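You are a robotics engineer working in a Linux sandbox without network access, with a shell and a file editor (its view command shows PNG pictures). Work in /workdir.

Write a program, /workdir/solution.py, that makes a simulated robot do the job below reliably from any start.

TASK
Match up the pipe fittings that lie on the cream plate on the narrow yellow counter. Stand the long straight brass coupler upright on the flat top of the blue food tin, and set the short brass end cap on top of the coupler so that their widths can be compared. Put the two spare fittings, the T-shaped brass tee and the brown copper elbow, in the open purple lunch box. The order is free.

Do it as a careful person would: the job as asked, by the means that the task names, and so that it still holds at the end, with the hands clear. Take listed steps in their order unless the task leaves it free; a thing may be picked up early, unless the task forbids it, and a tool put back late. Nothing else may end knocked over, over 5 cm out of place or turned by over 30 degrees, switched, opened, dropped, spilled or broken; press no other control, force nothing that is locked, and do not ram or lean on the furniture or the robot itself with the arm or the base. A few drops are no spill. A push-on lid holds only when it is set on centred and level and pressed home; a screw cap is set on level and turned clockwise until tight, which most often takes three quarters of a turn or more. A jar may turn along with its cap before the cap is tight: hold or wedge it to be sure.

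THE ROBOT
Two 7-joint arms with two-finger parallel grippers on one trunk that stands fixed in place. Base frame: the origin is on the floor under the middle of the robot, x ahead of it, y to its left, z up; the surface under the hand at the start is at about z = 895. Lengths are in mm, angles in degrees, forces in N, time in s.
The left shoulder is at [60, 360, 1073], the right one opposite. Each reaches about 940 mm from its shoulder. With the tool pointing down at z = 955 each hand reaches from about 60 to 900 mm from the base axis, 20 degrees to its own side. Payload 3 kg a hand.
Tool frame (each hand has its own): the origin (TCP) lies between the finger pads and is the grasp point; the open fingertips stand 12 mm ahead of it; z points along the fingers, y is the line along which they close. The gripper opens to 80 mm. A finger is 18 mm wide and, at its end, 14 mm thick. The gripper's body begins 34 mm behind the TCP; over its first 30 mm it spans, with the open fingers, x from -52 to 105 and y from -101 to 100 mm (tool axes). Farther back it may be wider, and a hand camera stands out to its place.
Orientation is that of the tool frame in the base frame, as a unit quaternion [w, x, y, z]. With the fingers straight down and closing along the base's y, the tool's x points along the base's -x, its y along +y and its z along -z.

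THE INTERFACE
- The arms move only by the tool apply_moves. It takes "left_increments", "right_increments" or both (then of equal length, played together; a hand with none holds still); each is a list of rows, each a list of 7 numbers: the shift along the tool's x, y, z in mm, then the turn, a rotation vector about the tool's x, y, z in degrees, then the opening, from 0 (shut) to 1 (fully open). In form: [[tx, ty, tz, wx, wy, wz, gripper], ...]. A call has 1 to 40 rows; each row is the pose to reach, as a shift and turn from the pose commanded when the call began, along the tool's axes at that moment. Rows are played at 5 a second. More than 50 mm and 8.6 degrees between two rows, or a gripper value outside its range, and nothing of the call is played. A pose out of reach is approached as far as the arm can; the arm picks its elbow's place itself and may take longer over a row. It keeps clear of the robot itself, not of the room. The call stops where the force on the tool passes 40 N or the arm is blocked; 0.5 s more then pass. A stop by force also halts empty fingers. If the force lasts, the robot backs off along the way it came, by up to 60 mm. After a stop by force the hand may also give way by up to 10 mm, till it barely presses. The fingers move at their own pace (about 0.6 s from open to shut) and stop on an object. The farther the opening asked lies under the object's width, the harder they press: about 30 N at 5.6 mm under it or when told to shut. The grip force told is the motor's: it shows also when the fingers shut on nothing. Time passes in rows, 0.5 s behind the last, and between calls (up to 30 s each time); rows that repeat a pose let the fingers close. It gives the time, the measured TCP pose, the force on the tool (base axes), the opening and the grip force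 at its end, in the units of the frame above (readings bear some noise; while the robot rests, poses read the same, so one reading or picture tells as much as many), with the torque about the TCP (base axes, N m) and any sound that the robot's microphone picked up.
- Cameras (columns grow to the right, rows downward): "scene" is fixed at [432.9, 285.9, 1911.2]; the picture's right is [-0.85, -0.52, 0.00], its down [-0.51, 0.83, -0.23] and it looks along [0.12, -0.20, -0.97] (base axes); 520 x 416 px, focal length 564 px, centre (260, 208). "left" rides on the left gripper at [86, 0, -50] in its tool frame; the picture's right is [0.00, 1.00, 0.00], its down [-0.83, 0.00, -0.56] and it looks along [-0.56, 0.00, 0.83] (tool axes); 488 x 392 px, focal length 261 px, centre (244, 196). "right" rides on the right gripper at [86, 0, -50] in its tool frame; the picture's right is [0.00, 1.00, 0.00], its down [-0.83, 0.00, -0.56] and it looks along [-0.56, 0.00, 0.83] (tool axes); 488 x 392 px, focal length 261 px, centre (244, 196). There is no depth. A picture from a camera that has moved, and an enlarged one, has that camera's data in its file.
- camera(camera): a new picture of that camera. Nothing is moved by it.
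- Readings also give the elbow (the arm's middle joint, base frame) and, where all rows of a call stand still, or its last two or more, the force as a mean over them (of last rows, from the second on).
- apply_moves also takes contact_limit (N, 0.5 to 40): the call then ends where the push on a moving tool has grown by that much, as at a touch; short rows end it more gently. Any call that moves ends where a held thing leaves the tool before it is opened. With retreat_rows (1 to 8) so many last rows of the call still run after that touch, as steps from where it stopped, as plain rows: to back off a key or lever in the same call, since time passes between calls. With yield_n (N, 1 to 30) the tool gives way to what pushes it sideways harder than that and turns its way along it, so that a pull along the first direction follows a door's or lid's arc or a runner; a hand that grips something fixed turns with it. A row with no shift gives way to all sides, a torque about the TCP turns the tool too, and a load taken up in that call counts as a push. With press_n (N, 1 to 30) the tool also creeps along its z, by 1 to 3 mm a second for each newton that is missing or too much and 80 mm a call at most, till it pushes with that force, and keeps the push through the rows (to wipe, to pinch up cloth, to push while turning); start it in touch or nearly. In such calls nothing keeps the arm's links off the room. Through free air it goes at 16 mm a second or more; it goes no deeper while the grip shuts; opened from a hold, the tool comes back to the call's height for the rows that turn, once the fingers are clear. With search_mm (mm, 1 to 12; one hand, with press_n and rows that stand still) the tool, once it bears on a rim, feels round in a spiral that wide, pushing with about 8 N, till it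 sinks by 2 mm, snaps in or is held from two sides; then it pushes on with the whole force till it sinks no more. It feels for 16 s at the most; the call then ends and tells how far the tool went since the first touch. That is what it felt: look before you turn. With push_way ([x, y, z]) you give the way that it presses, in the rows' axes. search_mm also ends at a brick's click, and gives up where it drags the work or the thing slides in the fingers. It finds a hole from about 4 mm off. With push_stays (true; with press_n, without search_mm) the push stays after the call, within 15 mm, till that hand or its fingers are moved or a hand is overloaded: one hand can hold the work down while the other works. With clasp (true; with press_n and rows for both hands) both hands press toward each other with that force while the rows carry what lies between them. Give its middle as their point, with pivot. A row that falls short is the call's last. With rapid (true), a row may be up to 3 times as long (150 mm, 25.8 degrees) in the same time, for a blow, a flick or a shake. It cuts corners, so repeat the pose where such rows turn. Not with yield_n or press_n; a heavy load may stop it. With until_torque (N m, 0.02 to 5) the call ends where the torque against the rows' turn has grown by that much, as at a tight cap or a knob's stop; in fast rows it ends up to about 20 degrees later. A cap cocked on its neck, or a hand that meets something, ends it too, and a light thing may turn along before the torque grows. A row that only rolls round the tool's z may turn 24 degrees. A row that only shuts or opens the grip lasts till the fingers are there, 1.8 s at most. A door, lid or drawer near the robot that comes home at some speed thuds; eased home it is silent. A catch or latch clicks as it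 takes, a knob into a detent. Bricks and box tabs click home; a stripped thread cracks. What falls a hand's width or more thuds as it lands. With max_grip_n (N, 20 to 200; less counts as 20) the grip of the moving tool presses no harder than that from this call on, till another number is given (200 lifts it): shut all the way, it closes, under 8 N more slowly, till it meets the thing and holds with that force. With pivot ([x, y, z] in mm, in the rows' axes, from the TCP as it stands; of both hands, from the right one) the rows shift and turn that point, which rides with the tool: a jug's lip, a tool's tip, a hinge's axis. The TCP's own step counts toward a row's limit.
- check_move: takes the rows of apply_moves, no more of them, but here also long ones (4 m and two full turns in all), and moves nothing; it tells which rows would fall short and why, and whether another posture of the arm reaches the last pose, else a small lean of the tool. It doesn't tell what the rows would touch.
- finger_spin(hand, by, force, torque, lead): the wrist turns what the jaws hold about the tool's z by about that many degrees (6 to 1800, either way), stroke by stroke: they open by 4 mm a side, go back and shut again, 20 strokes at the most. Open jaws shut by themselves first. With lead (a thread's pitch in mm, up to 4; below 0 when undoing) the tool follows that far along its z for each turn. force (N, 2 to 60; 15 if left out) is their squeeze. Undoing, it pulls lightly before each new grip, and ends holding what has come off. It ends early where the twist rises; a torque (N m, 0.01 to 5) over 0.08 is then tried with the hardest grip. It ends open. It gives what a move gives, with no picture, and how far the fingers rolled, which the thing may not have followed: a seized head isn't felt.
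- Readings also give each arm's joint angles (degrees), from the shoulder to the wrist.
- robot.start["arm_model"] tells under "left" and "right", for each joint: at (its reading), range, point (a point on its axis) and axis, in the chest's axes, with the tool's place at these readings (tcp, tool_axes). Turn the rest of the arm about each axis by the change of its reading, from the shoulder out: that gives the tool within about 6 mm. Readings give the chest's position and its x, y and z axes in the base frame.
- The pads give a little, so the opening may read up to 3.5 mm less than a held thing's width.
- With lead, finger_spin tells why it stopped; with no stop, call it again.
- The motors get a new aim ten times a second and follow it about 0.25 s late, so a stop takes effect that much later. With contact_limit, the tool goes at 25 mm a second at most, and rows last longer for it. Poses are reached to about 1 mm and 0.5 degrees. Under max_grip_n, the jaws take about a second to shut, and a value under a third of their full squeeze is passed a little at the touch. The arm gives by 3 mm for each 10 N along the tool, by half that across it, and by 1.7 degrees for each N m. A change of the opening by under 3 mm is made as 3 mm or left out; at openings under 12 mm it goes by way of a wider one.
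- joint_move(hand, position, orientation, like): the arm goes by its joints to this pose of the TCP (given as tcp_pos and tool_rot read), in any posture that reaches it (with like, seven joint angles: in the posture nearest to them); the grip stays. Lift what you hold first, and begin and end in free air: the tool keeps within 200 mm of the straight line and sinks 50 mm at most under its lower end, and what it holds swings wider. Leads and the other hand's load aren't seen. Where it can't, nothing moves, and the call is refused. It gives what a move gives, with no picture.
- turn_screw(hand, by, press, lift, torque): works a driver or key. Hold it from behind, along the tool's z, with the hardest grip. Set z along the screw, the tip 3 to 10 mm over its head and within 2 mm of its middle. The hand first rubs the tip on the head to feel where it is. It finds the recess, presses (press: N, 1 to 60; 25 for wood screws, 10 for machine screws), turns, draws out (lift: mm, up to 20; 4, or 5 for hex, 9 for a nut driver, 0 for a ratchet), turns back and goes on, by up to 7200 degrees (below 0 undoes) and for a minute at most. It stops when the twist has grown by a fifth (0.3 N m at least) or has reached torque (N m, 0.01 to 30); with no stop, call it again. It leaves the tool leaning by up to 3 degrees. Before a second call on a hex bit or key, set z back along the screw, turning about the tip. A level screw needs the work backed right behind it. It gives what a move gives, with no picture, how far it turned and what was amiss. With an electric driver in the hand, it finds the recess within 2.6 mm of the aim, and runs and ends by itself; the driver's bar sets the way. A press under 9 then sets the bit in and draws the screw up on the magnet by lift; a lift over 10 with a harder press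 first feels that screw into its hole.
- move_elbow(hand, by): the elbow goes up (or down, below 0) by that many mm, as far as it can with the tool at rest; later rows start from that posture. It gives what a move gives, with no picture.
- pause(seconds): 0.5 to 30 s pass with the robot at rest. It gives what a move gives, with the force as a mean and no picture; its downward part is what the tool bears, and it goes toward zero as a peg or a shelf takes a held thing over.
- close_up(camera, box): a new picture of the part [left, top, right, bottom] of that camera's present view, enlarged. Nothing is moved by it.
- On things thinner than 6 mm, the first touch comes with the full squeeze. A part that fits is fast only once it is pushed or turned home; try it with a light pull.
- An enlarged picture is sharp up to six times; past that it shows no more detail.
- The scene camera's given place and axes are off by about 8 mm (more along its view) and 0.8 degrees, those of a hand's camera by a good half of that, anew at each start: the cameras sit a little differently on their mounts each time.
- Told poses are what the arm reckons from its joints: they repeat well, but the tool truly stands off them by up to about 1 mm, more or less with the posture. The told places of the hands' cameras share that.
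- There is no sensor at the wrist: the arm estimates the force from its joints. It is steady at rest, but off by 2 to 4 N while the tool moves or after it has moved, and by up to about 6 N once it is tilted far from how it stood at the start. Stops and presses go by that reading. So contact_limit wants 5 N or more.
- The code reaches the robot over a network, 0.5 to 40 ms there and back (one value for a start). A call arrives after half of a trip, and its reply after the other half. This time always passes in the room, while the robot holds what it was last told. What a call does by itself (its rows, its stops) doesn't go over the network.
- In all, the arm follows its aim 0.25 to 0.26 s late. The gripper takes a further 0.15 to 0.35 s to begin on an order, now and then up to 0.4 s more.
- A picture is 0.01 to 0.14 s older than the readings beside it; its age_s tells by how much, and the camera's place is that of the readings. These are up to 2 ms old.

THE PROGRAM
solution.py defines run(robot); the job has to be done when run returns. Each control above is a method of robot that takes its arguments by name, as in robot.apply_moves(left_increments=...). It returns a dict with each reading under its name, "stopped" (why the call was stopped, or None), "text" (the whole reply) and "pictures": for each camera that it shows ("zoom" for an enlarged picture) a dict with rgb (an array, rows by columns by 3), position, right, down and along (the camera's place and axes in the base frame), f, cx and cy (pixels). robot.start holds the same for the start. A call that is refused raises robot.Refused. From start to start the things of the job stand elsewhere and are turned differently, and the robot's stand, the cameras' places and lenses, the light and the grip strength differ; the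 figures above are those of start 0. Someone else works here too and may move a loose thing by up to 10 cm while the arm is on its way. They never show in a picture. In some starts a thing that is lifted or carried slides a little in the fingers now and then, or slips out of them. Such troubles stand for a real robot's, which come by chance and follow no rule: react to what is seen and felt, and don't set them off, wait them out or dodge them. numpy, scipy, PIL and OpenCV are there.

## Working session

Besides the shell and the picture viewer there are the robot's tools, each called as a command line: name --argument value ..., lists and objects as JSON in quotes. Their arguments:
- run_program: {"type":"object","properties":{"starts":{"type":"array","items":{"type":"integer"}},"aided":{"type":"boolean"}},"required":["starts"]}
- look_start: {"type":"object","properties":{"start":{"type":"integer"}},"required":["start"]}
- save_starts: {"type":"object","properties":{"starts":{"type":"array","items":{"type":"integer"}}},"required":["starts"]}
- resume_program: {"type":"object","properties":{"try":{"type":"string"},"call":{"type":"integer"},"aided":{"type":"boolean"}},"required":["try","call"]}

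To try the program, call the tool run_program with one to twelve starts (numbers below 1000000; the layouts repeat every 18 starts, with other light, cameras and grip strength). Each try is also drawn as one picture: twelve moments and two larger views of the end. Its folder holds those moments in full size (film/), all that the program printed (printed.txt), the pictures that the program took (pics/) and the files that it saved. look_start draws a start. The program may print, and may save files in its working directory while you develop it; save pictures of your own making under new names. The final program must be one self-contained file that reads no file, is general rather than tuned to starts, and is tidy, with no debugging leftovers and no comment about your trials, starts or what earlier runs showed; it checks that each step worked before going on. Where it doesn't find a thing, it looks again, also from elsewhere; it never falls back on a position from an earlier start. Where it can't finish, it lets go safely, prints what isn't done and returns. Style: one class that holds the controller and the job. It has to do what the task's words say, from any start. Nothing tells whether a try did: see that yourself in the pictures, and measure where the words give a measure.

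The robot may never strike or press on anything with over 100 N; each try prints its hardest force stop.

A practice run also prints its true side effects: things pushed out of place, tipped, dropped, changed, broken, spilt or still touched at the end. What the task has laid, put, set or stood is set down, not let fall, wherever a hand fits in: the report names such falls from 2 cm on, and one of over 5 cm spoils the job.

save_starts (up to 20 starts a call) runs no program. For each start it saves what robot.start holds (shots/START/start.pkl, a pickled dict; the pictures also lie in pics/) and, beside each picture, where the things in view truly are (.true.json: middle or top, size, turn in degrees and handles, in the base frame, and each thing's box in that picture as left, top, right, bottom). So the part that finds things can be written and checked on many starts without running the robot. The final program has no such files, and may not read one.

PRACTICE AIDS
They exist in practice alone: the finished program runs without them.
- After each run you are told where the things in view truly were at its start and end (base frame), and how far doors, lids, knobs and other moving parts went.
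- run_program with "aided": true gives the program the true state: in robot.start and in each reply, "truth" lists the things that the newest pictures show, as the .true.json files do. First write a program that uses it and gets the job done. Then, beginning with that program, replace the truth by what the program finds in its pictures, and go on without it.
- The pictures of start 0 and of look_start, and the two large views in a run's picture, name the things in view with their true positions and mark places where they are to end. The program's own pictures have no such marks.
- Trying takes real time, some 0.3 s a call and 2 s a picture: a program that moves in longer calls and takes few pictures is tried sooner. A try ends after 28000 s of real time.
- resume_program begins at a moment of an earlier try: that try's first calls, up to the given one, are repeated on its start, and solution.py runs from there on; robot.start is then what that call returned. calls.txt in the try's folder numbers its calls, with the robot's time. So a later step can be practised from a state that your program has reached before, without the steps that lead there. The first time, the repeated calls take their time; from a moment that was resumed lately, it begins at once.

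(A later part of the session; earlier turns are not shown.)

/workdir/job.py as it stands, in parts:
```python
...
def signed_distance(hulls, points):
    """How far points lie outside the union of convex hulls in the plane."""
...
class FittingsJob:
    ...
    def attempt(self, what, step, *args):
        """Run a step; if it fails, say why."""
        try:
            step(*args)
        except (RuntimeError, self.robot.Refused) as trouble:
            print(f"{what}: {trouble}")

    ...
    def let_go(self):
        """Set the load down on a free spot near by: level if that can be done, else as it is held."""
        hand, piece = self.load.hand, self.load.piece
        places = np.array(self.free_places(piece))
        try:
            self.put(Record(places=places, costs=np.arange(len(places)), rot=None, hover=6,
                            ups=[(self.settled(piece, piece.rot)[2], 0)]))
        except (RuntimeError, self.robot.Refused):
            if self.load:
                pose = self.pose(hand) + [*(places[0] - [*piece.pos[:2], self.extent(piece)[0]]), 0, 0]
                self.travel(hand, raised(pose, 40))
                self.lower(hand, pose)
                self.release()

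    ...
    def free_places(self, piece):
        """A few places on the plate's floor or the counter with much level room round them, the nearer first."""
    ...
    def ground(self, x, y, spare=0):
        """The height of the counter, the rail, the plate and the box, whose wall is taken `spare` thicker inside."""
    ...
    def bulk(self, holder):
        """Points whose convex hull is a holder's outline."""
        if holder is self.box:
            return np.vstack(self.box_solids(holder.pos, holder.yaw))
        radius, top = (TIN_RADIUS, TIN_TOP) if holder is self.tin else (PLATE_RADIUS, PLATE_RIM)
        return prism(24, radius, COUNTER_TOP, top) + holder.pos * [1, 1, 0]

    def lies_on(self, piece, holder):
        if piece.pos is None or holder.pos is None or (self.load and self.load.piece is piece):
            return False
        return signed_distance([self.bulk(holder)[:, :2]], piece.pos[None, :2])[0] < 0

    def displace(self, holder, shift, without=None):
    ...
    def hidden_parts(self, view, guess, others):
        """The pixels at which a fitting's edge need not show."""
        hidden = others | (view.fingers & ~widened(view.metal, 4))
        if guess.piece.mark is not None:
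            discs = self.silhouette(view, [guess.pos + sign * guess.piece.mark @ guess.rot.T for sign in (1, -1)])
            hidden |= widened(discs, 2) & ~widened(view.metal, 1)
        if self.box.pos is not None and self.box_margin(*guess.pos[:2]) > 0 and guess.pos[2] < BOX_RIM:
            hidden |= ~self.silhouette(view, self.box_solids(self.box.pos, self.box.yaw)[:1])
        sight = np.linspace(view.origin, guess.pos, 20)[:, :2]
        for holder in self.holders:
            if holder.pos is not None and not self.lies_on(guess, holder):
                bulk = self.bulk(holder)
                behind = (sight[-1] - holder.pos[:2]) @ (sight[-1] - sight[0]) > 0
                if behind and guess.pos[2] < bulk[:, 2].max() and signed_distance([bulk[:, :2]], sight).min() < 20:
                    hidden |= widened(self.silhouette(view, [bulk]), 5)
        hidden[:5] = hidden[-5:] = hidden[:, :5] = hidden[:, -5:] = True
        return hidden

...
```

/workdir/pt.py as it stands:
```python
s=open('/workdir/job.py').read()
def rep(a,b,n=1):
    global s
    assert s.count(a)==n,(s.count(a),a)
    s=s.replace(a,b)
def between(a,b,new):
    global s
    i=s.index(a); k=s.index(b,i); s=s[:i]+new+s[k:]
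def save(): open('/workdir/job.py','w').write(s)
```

run_program --starts '[79,81,84,85,86,87,88,89]' --aided true

```text
start 79: the program ran to its end; ended at 323 s after 353 calls; force stops 1, the hardest at 40 N; side effects: stop end was dropped, not set down; picture: runs/027_start79/film.png
truly, at the start (base frame, mm): pipe coupler middle [715.0, 40.0, 921.0], turned 0.0 degrees; food tin middle [590.0, -171.0, 946.0], turned 89.0 degrees; pipe cap middle [635.0, 40.0, 909.0], turned 2.0 degrees; pipe tee middle [648.0, -28.0, 911.0], turned 0.0 degrees; lunch box middle [698.0, 281.0, 919.0], turned 173.0 degrees; pipe elbow middle [711.0, -30.0, 909.0], turned 0.0 degrees; right hutch door middle [815.0, -418.0, 1199.0], slid to 0.0 (shut 0.0, open 500.0); left hutch door middle [826.0, 147.0, 1199.0], slid to 0.0 (shut 0.0, open 500.0); shelf cloth middle [851.0, -124.0, 1506.0], its own corners [[786.0, -185.0, 1438.0], [957.0, -191.0, 1521.0], [964.0, -70.0, 1521.0], [790.0, -66.0, 1443.0]], 80% lying open; enamel plate middle [674.0, 0.0, 907.0], turned 0.0 degrees
truly, at the end (base frame, mm): pipe coupler middle [591.0, -170.0, 1017.0], turned -56.0 degrees; food tin middle [590.0, -171.0, 946.0], turned 89.0 degrees; pipe cap middle [644.0, -133.0, 909.0], turned 177.0 degrees; pipe tee middle [701.0, 308.0, 910.0], turned 30.0 degrees; lunch box middle [698.0, 281.0, 919.0], turned 173.0 degrees; pipe elbow middle [694.0, 251.0, 908.0], turned 0.0 degrees; right hutch door middle [815.0, -418.0, 1199.0], slid to 0.0 (shut 0.0, open 500.0); left hutch door middle [826.0, 147.0, 1199.0], slid to 0.0 (shut 0.0, open 500.0); water carboy middle [674.0, -615.0, 1110.0], turned -75.0 degrees
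truly, parts that move: right hutch door slides from 0 (shut) to 500 (open) mm: 0 at the start, 0 to 0 on the way, 0 at the end; left hutch door slides from 0 (shut) to 500 (open) mm: 0 at the start, 0 to 0 on the way, 0 at the end; counter drawer slides from 0 (shut) to 312 (open) mm: 45 at the start, 45 to 45 on the way, 45 at the end
cap: it is no longer where it was
tee: it lies where the hands cannot take it
elbow: the arm did not get there: stopped in row 3 (right hand): the force on the tool passed its limit at 40 N (the readings are from after the stop); the commanded pose is now the measured one
cap: no way to take it
cap: it lies where the hands cannot take it
cap: it lies where the hands cannot take it
Not done: the cap is not on the coupler.
calls 353 time 323.1

start 81: the program ran to its end; ended at 175 s after 249 calls; force stops 0; side effects: none; picture: runs/027_start81/film.png
truly, at the start (base frame, mm): pipe coupler middle [715.0, 40.0, 921.0], turned 0.0 degrees; food tin middle [708.0, -269.0, 945.0], turned 121.0 degrees; pipe cap middle [635.0, 40.0, 909.0], turned 2.0 degrees; pipe tee middle [648.0, -28.0, 911.0], turned 0.0 degrees; lunch box middle [654.0, 298.0, 919.0], turned 37.0 degrees; pipe elbow middle [711.0, -30.0, 909.0], turned 0.0 degrees; right hutch door middle [815.0, -418.0, 1199.0], slid to 0.0 (shut 0.0, open 500.0); left hutch door middle [826.0, 147.0, 1199.0], slid to 0.0 (shut 0.0, open 500.0); water carboy middle [674.0, -615.0, 1110.0], turned -75.0 degrees; shelf cloth middle [851.0, -124.0, 1506.0], its own corners [[786.0, -185.0, 1438.0], [957.0, -191.0, 1521.0], [964.0, -70.0, 1521.0], [790.0, -66.0, 1443.0]], 80% lying open; dish paste tub middle [755.0, 512.0, 968.0], turned -70.0 degrees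; enamel plate middle [674.0, 0.0, 907.0], turned 0.0 degrees
truly, at the end (base frame, mm): pipe coupler middle [710.0, -267.0, 1016.0], turned 30.0 degrees; food tin middle [708.0, -269.0, 945.0], turned 121.0 degrees; pipe cap middle [709.0, -267.0, 1046.0], turned -30.0 degrees; pipe tee middle [673.0, 273.0, 910.0], turned -15.0 degrees; lunch box middle [654.0, 298.0, 919.0], turned 37.0 degrees; pipe elbow middle [633.0, 326.0, 908.0], turned -1.0 degrees; right hutch door middle [815.0, -418.0, 1199.0], slid to 0.0 (shut 0.0, open 500.0); left hutch door middle [826.0, 147.0, 1199.0], slid to 0.0 (shut 0.0, open 500.0); water carboy middle [674.0, -615.0, 1110.0], turned -75.0 degrees; dish paste tub middle [755.0, 512.0, 968.0], turned -70.0 degrees
truly, parts that move: right hutch door slides from 0 (shut) to 500 (open) mm: 0 at the start, 0 to 0 on the way, 0 at the end; left hutch door slides from 0 (shut) to 500 (open) mm: 0 at the start, 0 to 0 on the way, 0 at the end; counter drawer slides from 0 (shut) to 312 (open) mm: 45 at the start, 45 to 45 on the way, 45 at the end
coupler: it is no longer where it was
tee: it is no longer where it was
Done: the coupler stands on the tin with the cap on it; the tee and the elbow are in the box.
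calls 249 time 175.4

start 84: the program ran to its end; ended at 198 s after 264 calls; force stops 0; side effects: none; picture: runs/027_start84/film.png
truly, at the start (base frame, mm): pipe coupler middle [715.0, 40.0, 921.0], turned 0.0 degrees; food tin middle [679.0, -237.0, 945.0], turned 144.0 degrees; pipe cap middle [635.0, 40.0, 909.0], turned 2.0 degrees; pipe tee middle [648.0, -28.0, 911.0], turned 0.0 degrees; lunch box middle [720.0, 277.0, 919.0], turned -5.0 degrees; pipe elbow middle [711.0, -30.0, 909.0], turned 0.0 degrees; left hutch door middle [826.0, 147.0, 1199.0], slid to 0.0 (shut 0.0, open 500.0); right hutch door middle [815.0, -418.0, 1199.0], slid to 0.0 (shut 0.0, open 500.0); enamel plate middle [674.0, 0.0, 907.0], turned 0.0 degrees; shelf cloth middle [851.0, -124.0, 1506.0], its own corners [[786.0, -185.0, 1438.0], [957.0, -191.0, 1521.0], [964.0, -70.0, 1521.0], [790.0, -66.0, 1443.0]], 80% lying open; dish paste tub middle [755.0, 512.0, 968.0], turned -70.0 degrees
truly, at the end (base frame, mm): pipe coupler middle [681.0, -236.0, 1016.0], turned -30.0 degrees; food tin middle [679.0, -237.0, 945.0], turned 144.0 degrees; pipe cap middle [678.0, -236.0, 1046.0], turned 30.0 degrees; pipe tee middle [726.0, 253.0, 910.0], turned 0.0 degrees; lunch box middle [720.0, 277.0, 919.0], turned -5.0 degrees; pipe elbow middle [717.0, 308.0, 908.0], turned -105.0 degrees; right hutch door middle [815.0, -418.0, 1199.0], slid to 0.0 (shut 0.0, open 500.0); left hutch door middle [826.0, 147.0, 1199.0], slid to 0.0 (shut 0.0, open 500.0); water carboy middle [674.0, -615.0, 1110.0], turned -75.0 degrees; dish paste tub middle [755.0, 512.0, 968.0], turned -70.0 degrees
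truly, parts that move: left hutch door slides from 0 (shut) to 500 (open) mm: 0 at the start, 0 to 0 on the way, 0 at the end; right hutch door slides from 0 (shut) to 500 (open) mm: 0 at the start, 0 to 0 on the way, 0 at the end; counter drawer slides from 0 (shut) to 312 (open) mm: 45 at the start, 45 to 45 on the way, 45 at the end
cap: it is no longer where it was
tee: it is no longer where it was
Done: the coupler stands on the tin with the cap on it; the tee and the elbow are in the box.
calls 264 time 197.8

start 85: the program ran to its end; ended at 189 s after 261 calls; force stops 0; side effects: none; picture: runs/027_start85/film.png
truly, at the start (base frame, mm): pipe coupler middle [765.0, 40.0, 921.0], turned 0.0 degrees; food tin middle [704.0, -223.0, 945.0], turned -109.0 degrees; pipe cap middle [685.0, 40.0, 909.0], turned 2.0 degrees; pipe tee middle [698.0, -28.0, 911.0], turned 0.0 degrees; lunch box middle [685.0, 261.0, 920.0], turned -31.0 degrees; pipe elbow middle [761.0, -30.0, 909.0], turned 0.0 degrees; left hutch door middle [876.0, 147.0, 1199.0], slid to 0.0 (shut 0.0, open 500.0); right hutch door middle [865.0, -418.0, 1199.0], slid to 0.0 (shut 0.0, open 500.0); enamel plate middle [724.0, 0.0, 907.0], turned 0.0 degrees; water carboy middle [724.0, -615.0, 1110.0], turned -75.0 degrees
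truly, at the end (base frame, mm): pipe coupler middle [704.0, -223.0, 1016.0], turned -30.0 degrees; food tin middle [704.0, -223.0, 945.0], turned -109.0 degrees; pipe cap middle [704.0, -223.0, 1046.0], turned 30.0 degrees; pipe tee middle [703.0, 290.0, 910.0], turned 15.0 degrees; lunch box middle [685.0, 261.0, 920.0], turned -31.0 degrees; pipe elbow middle [667.0, 230.0, 909.0], turned 15.0 degrees; right hutch door middle [865.0, -418.0, 1199.0], slid to 0.0 (shut 0.0, open 500.0); water carboy middle [724.0, -615.0, 1110.0], turned -75.0 degrees; left hutch door middle [876.0, 147.0, 1199.0], slid to 0.0 (shut 0.0, open 500.0); dish paste tub middle [805.0, 512.0, 968.0], turned -70.0 degrees
truly, parts that move: left hutch door slides from 0 (shut) to 500 (open) mm: 0 at the start, 0 to 0 on the way, 0 at the end; right hutch door slides from 0 (shut) to 500 (open) mm: 0 at the start, 0 to 0 on the way, 0 at the end; counter drawer slides from 0 (shut) to 312 (open) mm: 45 at the start, 45 to 45 on the way, 45 at the end
coupler: it is no longer where it was
cap: it is no longer where it was
tee: it is no longer where it was
Done: the coupler stands on the tin with the cap on it; the tee and the elbow are in the box.
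calls 261 time 189.3

start 86: the program ran to its end; ended at 193 s after 263 calls; force stops 0; side effects: none; picture: runs/027_start86/film.png
truly, at the start (base frame, mm): pipe coupler middle [665.0, -10.0, 921.0], turned 0.0 degrees; food tin middle [627.0, -331.0, 945.0], turned -37.0 degrees; pipe cap middle [585.0, -10.0, 909.0], turned 2.0 degrees; pipe tee middle [598.0, -78.0, 911.0], turned 0.0 degrees; lunch box middle [586.0, 236.0, 919.0], turned -3.0 degrees; pipe elbow middle [661.0, -80.0, 909.0], turned 0.0 degrees; left hutch door middle [776.0, 97.0, 1199.0], slid to 0.0 (shut 0.0, open 500.0); enamel plate middle [624.0, -50.0, 907.0], turned 0.0 degrees; dish paste tub middle [705.0, 462.0, 968.0], turned -70.0 degrees; right hutch door middle [765.0, -468.0, 1199.0], slid to 0.0 (shut 0.0, open 500.0); dish soap bottle middle [785.0, 488.0, 1026.0], turned 0.0 degrees; water carboy middle [624.0, -665.0, 1110.0], turned -75.0 degrees
truly, at the end (base frame, mm): pipe coupler middle [628.0, -331.0, 1016.0], turned 30.0 degrees; food tin middle [627.0, -331.0, 945.0], turned -37.0 degrees; pipe cap middle [627.0, -330.0, 1046.0], turned 30.0 degrees; pipe tee middle [585.0, 208.0, 910.0], turned -15.0 degrees; lunch box middle [586.0, 236.0, 919.0], turned -3.0 degrees; pipe elbow middle [588.0, 272.0, 908.0], turned -45.0 degrees; right hutch door middle [765.0, -468.0, 1199.0], slid to 0.0 (shut 0.0, open 500.0); dish paste tub middle [705.0, 462.0, 968.0], turned -70.0 degrees; left hutch door middle [776.0, 97.0, 1199.0], slid to 0.0 (shut 0.0, open 500.0); dish soap bottle middle [785.0, 488.0, 1026.0], turned 0.0 degrees; water carboy middle [624.0, -665.0, 1110.0], turned -75.0 degrees; enamel plate middle [624.0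, -50.0, 907.0], turned 0.0 degrees
truly, parts that move: left hutch door slides from 0 (shut) to 500 (open) mm: 0 at the start, 0 to 0 on the way, 0 at the end; right hutch door slides from 0 (shut) to 500 (open) mm: 0 at the start, 0 to 0 on the way, 0 at the end; counter drawer slides from 0 (shut) to 312 (open) mm: 45 at the start, 45 to 45 on the way, 45 at the end
cap: it is no longer where it was
tee: it is no longer where it was
elbow: it is no longer where it was
Done: the coupler stands on the tin with the cap on it; the tee and the elbow are in the box.
calls 263 time 192.8

start 87: the program ran to its end; ended at 198 s after 272 calls; force stops 0; side effects: none; picture: runs/027_start87/film.png
truly, at the start (base frame, mm): pipe coupler middle [765.0, 90.0, 921.0], turned 0.0 degrees; food tin middle [735.0, -171.0, 945.0], turned 4.0 degrees; pipe cap middle [685.0, 90.0, 909.0], turned 2.0 degrees; pipe tee middle [698.0, 22.0, 911.0], turned 0.0 degrees; lunch box middle [716.0, 288.0, 919.0], turned 56.0 degrees; pipe elbow middle [761.0, 20.0, 909.0], turned 0.0 degrees; right hutch door middle [865.0, -368.0, 1199.0], slid to 0.0 (shut 0.0, open 500.0); water carboy middle [724.0, -565.0, 1110.0], turned -75.0 degrees; enamel plate middle [724.0, 50.0, 907.0], turned 0.0 degrees; left hutch door middle [876.0, 197.0, 1199.0], slid to 0.0 (shut 0.0, open 500.0)
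truly, at the end (base frame, mm): pipe coupler middle [735.0, -171.0, 1016.0], turned -29.0 degrees; food tin middle [735.0, -171.0, 945.0], turned 4.0 degrees; pipe cap middle [733.0, -171.0, 1046.0], turned -30.0 degrees; pipe tee middle [739.0, 272.0, 910.0], turned 15.0 degrees; lunch box middle [716.0, 288.0, 919.0], turned 56.0 degrees; pipe elbow middle [681.0, 312.0, 908.0], turned 14.0 degrees; water carboy middle [724.0, -565.0, 1110.0], turned -75.0 degrees; right hutch door middle [865.0, -368.0, 1199.0], slid to 0.0 (shut 0.0, open 500.0); left hutch door middle [876.0, 197.0, 1199.0], slid to 0.0 (shut 0.0, open 500.0)
truly, parts that move: right hutch door slides from 0 (shut) to 500 (open) mm: 0 at the start, 0 to 0 on the way, 0 at the end; left hutch door slides from 0 (shut) to 500 (open) mm: 0 at the start, 0 to 0 on the way, 0 at the end; counter drawer slides from 0 (shut) to 312 (open) mm: 45 at the start, 45 to 45 on the way, 45 at the end
coupler: it is no longer where it was
cap: it is no longer where it was
tee: it is no longer where it was
elbow: it is no longer where it was
Done: the coupler stands on the tin with the cap on it; the tee and the elbow are in the box.
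calls 272 time 198.2

start 88: the program ran to its end; ended at 212 s after 288 calls; force stops 0; side effects: none; picture: runs/027_start88/film.png
truly, at the start (base frame, mm): pipe coupler middle [765.0, 40.0, 921.0], turned 0.0 degrees; food tin middle [696.0, -324.0, 945.0], turned 1.0 degrees; pipe cap middle [685.0, 40.0, 909.0], turned 2.0 degrees; pipe tee middle [698.0, -28.0, 911.0], turned 0.0 degrees; lunch box middle [667.0, 246.0, 920.0], turned 8.0 degrees; pipe elbow middle [761.0, -30.0, 909.0], turned 0.0 degrees; left hutch door middle [876.0, 147.0, 1199.0], slid to 0.0 (shut 0.0, open 500.0); dish paste tub middle [805.0, 512.0, 968.0], turned -70.0 degrees; dish soap bottle middle [885.0, 538.0, 1026.0], turned 0.0 degrees; enamel plate middle [724.0, 0.0, 907.0], turned 0.0 degrees
truly, at the end (base frame, mm): pipe coupler middle [697.0, -324.0, 1016.0], turned -30.0 degrees; food tin middle [696.0, -324.0, 945.0], turned 1.0 degrees; pipe cap middle [695.0, -324.0, 1046.0], turned 30.0 degrees; pipe tee middle [672.0, 217.0, 910.0], turned -15.0 degrees; lunch box middle [667.0, 246.0, 920.0], turned 8.0 degrees; pipe elbow middle [665.0, 276.0, 909.0], turned 90.0 degrees; right hutch door middle [865.0, -418.0, 1199.0], slid to 0.0 (shut 0.0, open 500.0); water carboy middle [724.0, -615.0, 1110.0], turned -75.0 degrees; left hutch door middle [876.0, 147.0, 1199.0], slid to 0.0 (shut 0.0, open 500.0); dish paste tub middle [805.0, 512.0, 968.0], turned -70.0 degrees
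truly, parts that move: left hutch door slides from 0 (shut) to 500 (open) mm: 0 at the start, 0 to 0 on the way, 0 at the end; right hutch door slides from 0 (shut) to 500 (open) mm: 0 at the start, 0 to 0 on the way, 0 at the end; counter drawer slides from 0 (shut) to 312 (open) mm: 45 at the start, 45 to 45 on the way, 45 at the end
coupler: it is no longer where it was
cap: it is no longer where it was
tee: it is no longer where it was
elbow: it is no longer where it was
Done: the coupler stands on the tin with the cap on it; the tee and the elbow are in the box.
calls 288 time 212.2

start 89: the program ran to its end; ended at 195 s after 261 calls; force stops 0; side effects: none; picture: runs/027_start89/film.png
truly, at the start (base frame, mm): pipe coupler middle [715.0, 90.0, 921.0], turned 0.0 degrees; food tin middle [608.0, -214.0, 945.0], turned 20.0 degrees; pipe cap middle [635.0, 90.0, 909.0], turned 2.0 degrees; pipe tee middle [648.0, 22.0, 911.0], turned 0.0 degrees; lunch box middle [670.0, 281.0, 919.0], turned 168.0 degrees; pipe elbow middle [711.0, 20.0, 909.0], turned 0.0 degrees; right hutch door middle [815.0, -368.0, 1199.0], slid to 0.0 (shut 0.0, open 500.0); left hutch door middle [826.0, 197.0, 1199.0], slid to 0.0 (shut 0.0, open 500.0); enamel plate middle [674.0, 50.0, 907.0], turned 0.0 degrees; water carboy middle [674.0, -565.0, 1110.0], turned -75.0 degrees; dish paste tub middle [755.0, 562.0, 968.0], turned -70.0 degrees; dish soap bottle middle [835.0, 588.0, 1026.0], turned 0.0 degrees
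truly, at the end (base frame, mm): pipe coupler middle [609.0, -213.0, 1016.0], turned -31.0 degrees; food tin middle [608.0, -214.0, 945.0], turned 20.0 degrees; pipe cap middle [609.0, -213.0, 1046.0], turned 30.0 degrees; pipe tee middle [676.0, 310.0, 910.0], turned 0.0 degrees; lunch box middle [670.0, 281.0, 919.0], turned 168.0 degrees; pipe elbow middle [662.0, 246.0, 908.0], turned 31.0 degrees; right hutch door middle [815.0, -368.0, 1199.0], slid to 0.0 (shut 0.0, open 500.0); water carboy middle [674.0, -565.0, 1110.0], turned -75.0 degrees; left hutch door middle [826.0, 197.0, 1199.0], slid to 0.0 (shut 0.0, open 500.0); enamel plate middle [674.0, 50.0, 907.0], turned 0.0 degrees; dish paste tub middle [755.0, 562.0, 968.0], turned -70.0 degrees
truly, parts that move: right hutch door slides from 0 (shut) to 500 (open) mm: 0 at the start, 0 to 0 on the way, 0 at the end; left hutch door slides from 0 (shut) to 500 (open) mm: 0 at the start, 0 to 0 on the way, 0 at the end; counter drawer slides from 0 (shut) to 312 (open) mm: 45 at the start, 45 to 45 on the way, 45 at the end
coupler: it is no longer where it was
cap: it is no longer where it was
elbow: it is no longer where it was
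Done: the coupler stands on the tin with the cap on it; the tee and the elbow are in the box.
calls 261 time 195.4
```

```bash
cd /workdir && awk '/STEP tee/{f=1} f' runs/027_start79/log.txt | head -60 | cut -c1-260; grep FAIL runs/027_start79/log.txt | cut -c1-150
```

```text
STEP tee
111 83.7 r 6 [ 479.8 -309.7 1199.4    0.    15.1] op 38.2 0.0 F [-0.5, -0.5, -0.7]   
112 86.8 l 12 [ 613.    -2.  1091.1    0.2   12.1] op 80.0 0.0 F [-0.6, -0.5, 2.3]   
114   SEE plate[672.6  -0.5 900. ]e[-1.4 -0.5] elbow[709.2 -30.1 908.7]t0e[-1.8 -0.1 -0.3] tee[646.9 -28.4 910.2]t0e[-1.1 -0.4 -0.8] | tee0.07 elb0.03
FAIL-TEST belief plate [-10.4 -98.3   0. ]
115 97.4 l 12 [ 480.5  310.5 1201.    -0.1   15.1] op 80.0 0.0 F [1.5, -1.3, 1.4]   
WAY tee X None 8.4s
FAIL tee it lies where the hands cannot take it
STEP elbow
FAIL-TEST belief plate [ 1.8 62.6  0. ]
WAY elbow right [693.5 -47.5 900. ] 6.6s
120 110.7 r 24 [ 612.2 -158.6 1055.3  114.6    5.1] op 27.6 0.0 F [2.2, 2.5, 22.8]   
121 111.7 r 14 [ 616.5 -151.9 1031.2  120.9    5. ] op 28.4 0.0 F [0.5, 0.9, 3.8]  stopped in row 3 (right hand): the force on the tool passed its limit at 40 N (the readings are from after the 
FAIL elbow the arm did not get there: stopped in row 3 (right hand): the force on the tool passed its limit at 40 N (the readings are from after the stop); the commanded pose is now the measured one
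STEP coupler
122 112.7 r 2 [ 616.  -152.  1086.9  120.9    4.8] op 28.2 0.0 F [-1.3, 0.0, -0.9]   
123 117.8 r 23 [ 604.4  -36.3 1090.4   -0.4   12.1] op 28.2 0.1 F [0.1, -0.4, 0.1]   
125   SEE plate[674.2  -0.7 900. ]e[ 0.2 -0.7] elbow[711.  -30.  908.6]t1e[-0.   0.  -0.4] tee[648.7 -28.  909.9]t1e[ 0.7  0.  -1.1] cap[ 644.  -133.4  908.9]t90e[ 0.  -0.4 -0.1]T90 | couinf couinf capinf capinf tee0.10 elb0.04 cap0.79 cap0.60 cap0.05
126 119.8 r 4 [ 567.2 -108.  1072.1    0.3   12.1] op 28.2 0.1 F [0.0, 0.4, 0.5]   
127 120.9 r 3 [ 568.  -108.6 1015.6    0.2   12.1] op 28.2 0.0 F [-0.1, -0.5, 1.4]   
129   SEE tin[ 591.4 -171.6  995. ]e[ 1.4 -0.6]T1 cap[ 642.6 -133.9  908.7]t90e[-1.4 -0.9 -0.3]T90 | cap0.04
130 122.1 r 2 [ 567.8 -108.9 1071.2    0.2   12. ] op 28.2 0.1 F [0.8, -0.6, -0.5]   
131 123.2 r 3 [ 609.7 -108.  1090.5   -0.2   11.9] op 28.2 0.1 F [-0.3, -0.2, -0.9]   
133   SEE plate[672.9  -1.7 900. ]e[-1.1 -1.7] tin[ 590.3 -171.1  995. ]e[ 0.3 -0.1]T1 cap[ 644.  -133.9  909. ]t90e[-0.  -0.9  0. ]T90 tee[648.7 -28.  909.9]t1e[ 0.7  0.  -1.1] elbow[711.7 -29.7 908.6]t0e[ 0.7  0.3 -0.4] | couinf couinf cap0.03 tee0.12 elbinf
134 125.9 r 7 [ 620.8 -141.6 1089.9   35.    12. ] op 28.2 0.1 F [-0.7, -0.3, 0.4]   
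136   SEE plate[672.9  -1.7 900. ]e[-1.1 -1.7] tin[ 590.2 -171.7  995. ]e[ 0.2 -0.7]T1 box[692.7 283.8 899. ]e[-5.3  2.8] elbow[710.6 -30.7 908.6]t1e[-0.4 -0.7 -0.4] tee[647.8 -27.8 909.9]t1e[-0.2  0.2 -1.1] | couinf couinf capinf capinf tee0.08 elb0.06
137 129.7 r 14 [ 619.7  -73.9 1090.   -34.9   12. ] op 28.2 0.1 F [-0.4, -0.6, 0.4]   
139   SEE tin[ 591.3 -171.7  995. ]e[ 1.3 -0.7]T1 elbow[712.7 -29.5 908.5]t0e[ 1.7  0.5 -0.5] tee[649.2 -27.5 910.2]t0e[ 1.2  0.5 -0.8] | couinf couinf capinf capinf tee0.10 elb0.08 cou0.90 cou0.87 cou1.11 cou1.13
140 131.9 r 5 [ 613.7   -1.9 1090.3    0.1   11.6] op 28.2 0.1 F [0.9, -0.6, 0.7]   
142   SEE plate[674.8  -0.1 900. ]e[ 0.8 -0.1] elbow[711.2 -30.4 908.6]t0e[ 0.2 -0.4 -0.4] tee[648.4 -28.4 909.8]t0e[ 0.4 -0.4 -1.2] | couinf couinf tee0.09 elb0.02
143 135.2 r 12 [ 478.4 -308.7 1198.6   -0.2   15.2] op 28.2 0.1 F [0.7, -0.2, 0.7]   
144 136.0 r 1 [ 480.2 -310.4 1199.8   -0.2   15.2] op 28.2 0.0 F [0.8, 0.0, 0.6]   
145 137.8 l 6 [ 633.   283.7 1090.1   -0.1   11.9] op 80.0 0.1 F [0.2, -0.2, 1.6]   
147   SEE box[696.6 281.2 899. ]e[-1.4  0.2] |
148 139.7 l 6 [ 479.5  310.6 1199.3    0.4   15.1] op 80.0 0.1 F [1.6, 0.5, 0.5]   
149 141.6 r 6 [ 529.9 -171.5 1090.7    0.1   12. ] op 28.2 0.1 F [0.0, -1.0, 0.4]   
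151   SEE tin[ 591.1 -170.7  995. ]e[1.1 0.3]T1 elbow[711.2 -30.4 908.6]t0e[ 0.2 -0.4 -0.4] tee[647.9 -27.3 910.6]t3e[-0.1  0.7 -0.4] coupler[ 580.  -161.5 1007.8]t90e[-1.   0.5 -0.2]T91 | capinf capinf tee0.10 elb0.06 cou0.89 cou0.88 cou0.14 cap0.71 cap0.72 c
WAY coupler right None 0.6s
156 145.8 r 11 [ 594.2 -153.6 1055.6   30.   -34.8] op 38.2 0.0 F [-0.1, 1.0, -1.4]   
157 146.5 r 1 [ 593.6 -152.9 1046.6   30.1  -35.5] op 38.2 0.0 F [0.0, 1.7, -0.9]   
158   SEE coupler[ 579.8 -161.9 1007.4]t91e[-1.2  0.1 -0.6]T91 | cou0.08 capinf capinf
159 147.4 r 1 [ 594.2 -154.3 1043.3   29.5  -34.7] op 38.2 0.1 F [1.1, 1.1, -0.7]   
160 149.3 r 7 [ 594.  -153.9 1012.6   29.5  -34.7] op 38.2 0.1 F [0.6, 0.6, 0.8] 8  
161   SEE coupler[ 580.  -162.4 1008.4]t90e[-1.  -0.4  0.4]T91 | cou0.16 cou0.14 capinf capinf
162 150.8 r 1 [ 594.7 -153.4 1013.3   29.6  -35.2] op 27.2 21.0 F [1.6, 1.0, 1.6]   
163 151.8 r 2 [ 594.2 -153.4 1032.9   29.5  -35.1] op 27.2 20.6 F [0.4, 0.8, -1.5]   
164   SEE LOAD coupler[ 579.7 -161.7 1026.6]t93e[-0.3 -0.7 -0.4]T91 [10.  -0.1 14.7] | cou0.09 cou0.12 capinf capinf
165 152.7 r 1 [ 594.  -153.7 1059.4   29.5  -35.1] op 27.2 20.7 F [0.7, 0.4, -1.0]   
166 155.4 r 11 [ 565.9 -169.9 1090.2   -0.1   11.9] op 27.2 21.3 F [-0.2, -0.1, -0.8]   
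168   SEE tin[ 590.6 -171.3  995. ]e[ 0.6 -0.3]T1 elbow[711.2 -29.8 908.5]t1e[ 0.2  0.2 -0.5] tee[648.9 -27.5 909.9]t3e[ 0.9  0.5 -1.1] LOAD coupler[ 560.1 -170.3 1074.6]t140e[ 1.1 -0.3 -0.4]T44 [ 9.  -0.5 14.1] | cou0.09 cou0.10 capinf capinf tee0.13 elb0.12
170 158.0 r 8 [ 585.1 -171.8 1045.9    0.    52.3] op 27.0 20.9 F [0.3, -0.9, 0.2]   
172   SEE elbow[711.2 -29.8 908.5]t1e[ 0.2  0.2 -0.5] LOAD coupler[ 591.7 -171.8 1029.9]t179e[ 0.7  0.2 -0.1]T3 [ 8.6  0.2 15. ] | cou0.06 cou1.04 elb0.03
173 159.1 r 1 [ 585.8 -172.4 1061.8    0.2   52.2] op 27.0 21.0 F [-0.3, -1.2, -0.4]   
174 161.2 r 8 [ 565.2 -170.5 1090.4   -0.1   12.1] op 27.0 21.4 F [-0.2, -0.6, -1.4]   
176   SEE tin[ 590.2 -170.8  995. ]e[0.2 0.2]T1 elbow[710.7 -30.2 908.5]t1e[-0.3 -0.2 -0.5] tee[648.7 -27.8 909.9]t2e[ 0.7  0.2 -1.1] LOAD coupler[ 559.4 -170.6 1073.7]t139e[ 0.4  0.4 -0.3]T43 [ 9.2 -0.2 15.1] | cou0.06 cou0.07 capinf capinf tee0.15 elb0.09
178 163.7 r 8 [ 583.5 -170.3 1045.9   -0.2   52.8] op 27.0 21.3 F [-0.4, -1.4, -0.7]   
180   SEE elbow[710.7 -30.2 908.5]t1e[-0.3 -0.2 -0.5] LOAD coupler[ 590.5 -171.  1029.5]t179e[ 0.5 -0.  -0.5]T2 [ 8.8 -0.7 15.5] | cou0.04 cou1.04 elb0.03
181 164.8 r 1 [ 584.  -171.2 1061.4   -0.3   52.7] op 27.0 20.9 F [-0.2, -2.4, -1.3]   
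182 167.0 r 8 [ 564.8 -170.  1090.5    0.1   12.1] op 27.0 20.9 F [-0.6, 0.4, -0.1]   
184   SEE plate[674.8  -0.1 900. ]e[ 0.8 -0.1] tin[ 591.7 -170.2  995. ]e[1.7 0.8]T1 elbow[711.8 -29.5 908.7]t1e[ 0.8  0.5 -0.3] tee[649.4 -26.9 909.9]t2e[ 1.4  1.1 -1.1] LOAD coupler[ 559.1 -169.8 1074.5]t140e[ 0.1  0.2 -0.5]T42 [ 8.9  0.2 14.5] | cou0.05 cou
FAIL-TEST belief tin [21.6 21.5  0. ]
FAIL-TEST belief cap [15.6 11.   0. ]
FAIL cap it is no longer where it was
FAIL-TEST belief tin [41.   0.4  0. ]
FAIL-TEST belief plate [-10.4 -98.3   0. ]
FAIL tee it lies where the hands cannot take it
FAIL-TEST belief plate [ 1.8 62.6  0. ]
FAIL elbow the arm did not get there: stopped in row 3 (right hand): the force on the tool passed its limit at 40 N (the readings are from after the s
FAIL cap no way to take it
FAIL-TEST belief box [-60.6  37.6   0. ]
FAIL cap it lies where the hands cannot take it
FAIL-TEST belief box [-58.9  49.5   0. ]
FAIL cap it lies where the hands cannot take it
```

View /workdir/runs/027_start79/film.png

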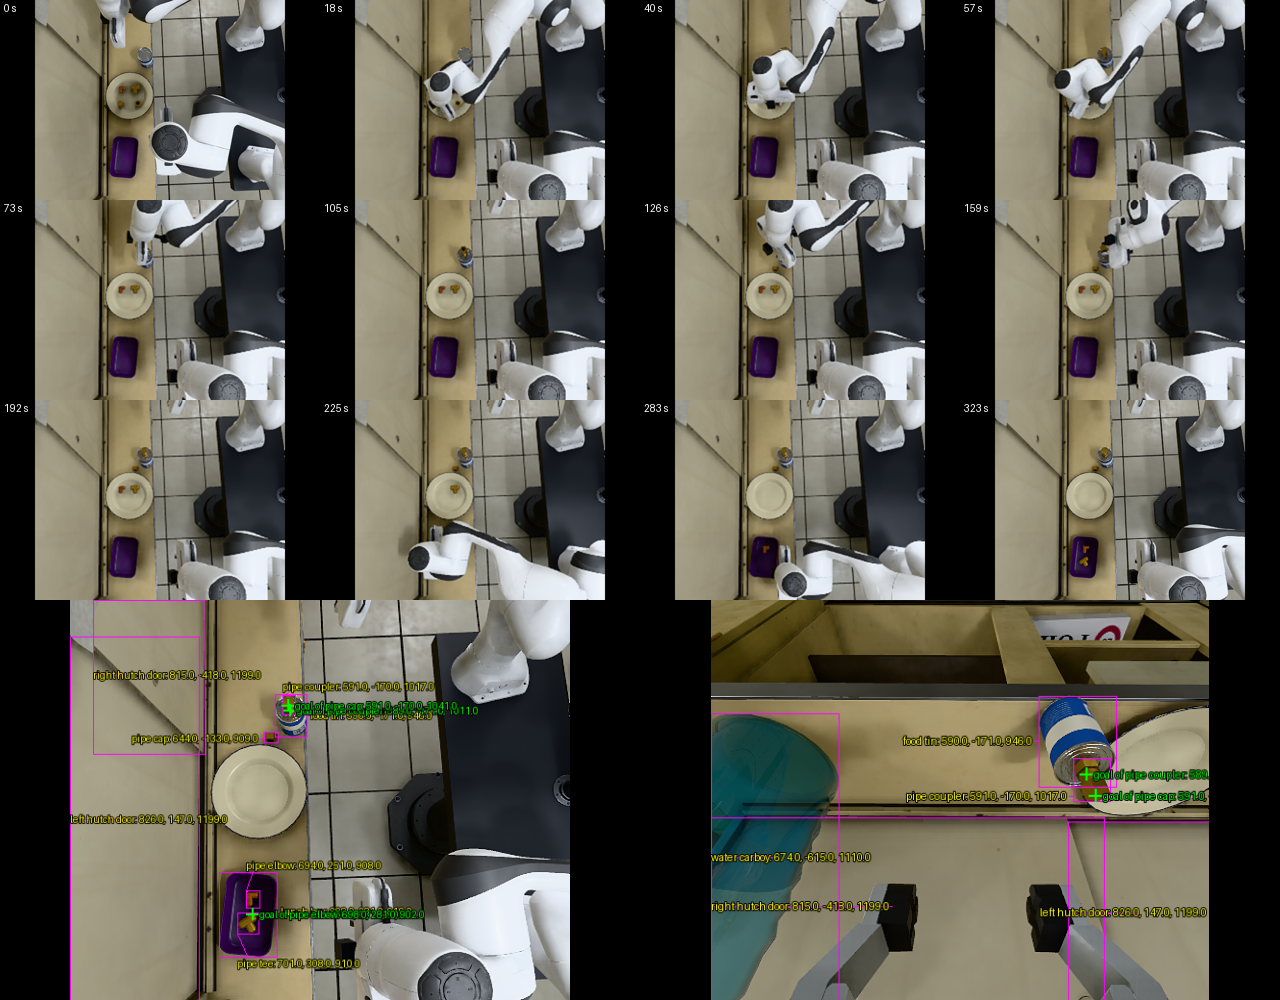

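```bash
cd /workdir && python3 - <<'E'
from pt import *
rep('''        return signed_distance([self.bulk(holder)[:, :2]], piece.pos[None, :2])[0] < 0
''','''        bulk = self.bulk(holder)
        return piece.pos[2] < bulk[:, 2].max() + 70 and signed_distance([bulk[:, :2]], piece.pos[None, :2])[0] < 0
''')
rep('''        places = np.array(self.free_places(piece))
''','''        places = np.array(self.free_places(piece) or [np.append(piece.pos[:2], self.ground(*piece.pos[:2]))])
''')
rep('''        except (RuntimeError, self.robot.Refused) as trouble:
''','''        except (RuntimeError, ValueError, cv2.error, self.robot.Refused) as trouble:
''')
save()
E
awk 'length>120' job.py; python3 -m pyflakes job.py 2>&1 | head; python3 replay.py '025_*' | head -8; grep -n "open(\|truth\|import\|print(" job.py; cp job.py solution.py; python3 -c "import solution; print('ok')"
```

```text
python3.13: No module named pyflakes
512 views 547 visible 20 missed 0 wrong; time 0.17 2.2
2 x MISS 025_start5114 84 elbow [711. -81. 909.] 0 ['elbinf', 'elbinf'] @ 141
1 x MISS 025_start55 139 elbow [711. -80. 909.] 0 ['elbinf', 'elbinf'] @
1 x MISS 025_start66 80 tee [648. -28. 911.] 0 ['teeinf', 'teeinf'] @
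1 x MISS 025_start66 140 elbow [711. -31. 909.] 0 ['elbinf', 'elbinf'] @
1 x MISS 025_start67 81 tee [698. -28. 911.] 0 ['teeinf', 'teeinf', 'teeinf', 'teeinf'] @
1 x MISS 025_start67 140 elbow [761. -31. 909.] 0 ['elbinf', 'elbinf'] @
1 x MISS 025_start68 80 tee [598. -78. 911.] 0 ['teeinf', 'teeinf'] @
7:import itertools
8:from types import SimpleNamespace as Record
10:import cv2
11:import numpy as np
12:from scipy.optimize import least_squares, minimize
13:from scipy.spatial.transform import Rotation
263:            print(f"Not done: the {piece.name} is not {'in' if piece.base == 'box' else 'on'} the {piece.base}.")
265:            print("Done: the coupler stands on the tin with the cap on it; the tee and the elbow are in the box.")
272:            print(f"{what}: {trouble}")
309:                print(f"The {hand} camera could not be calibrated; its data are taken as given.")
ok
```

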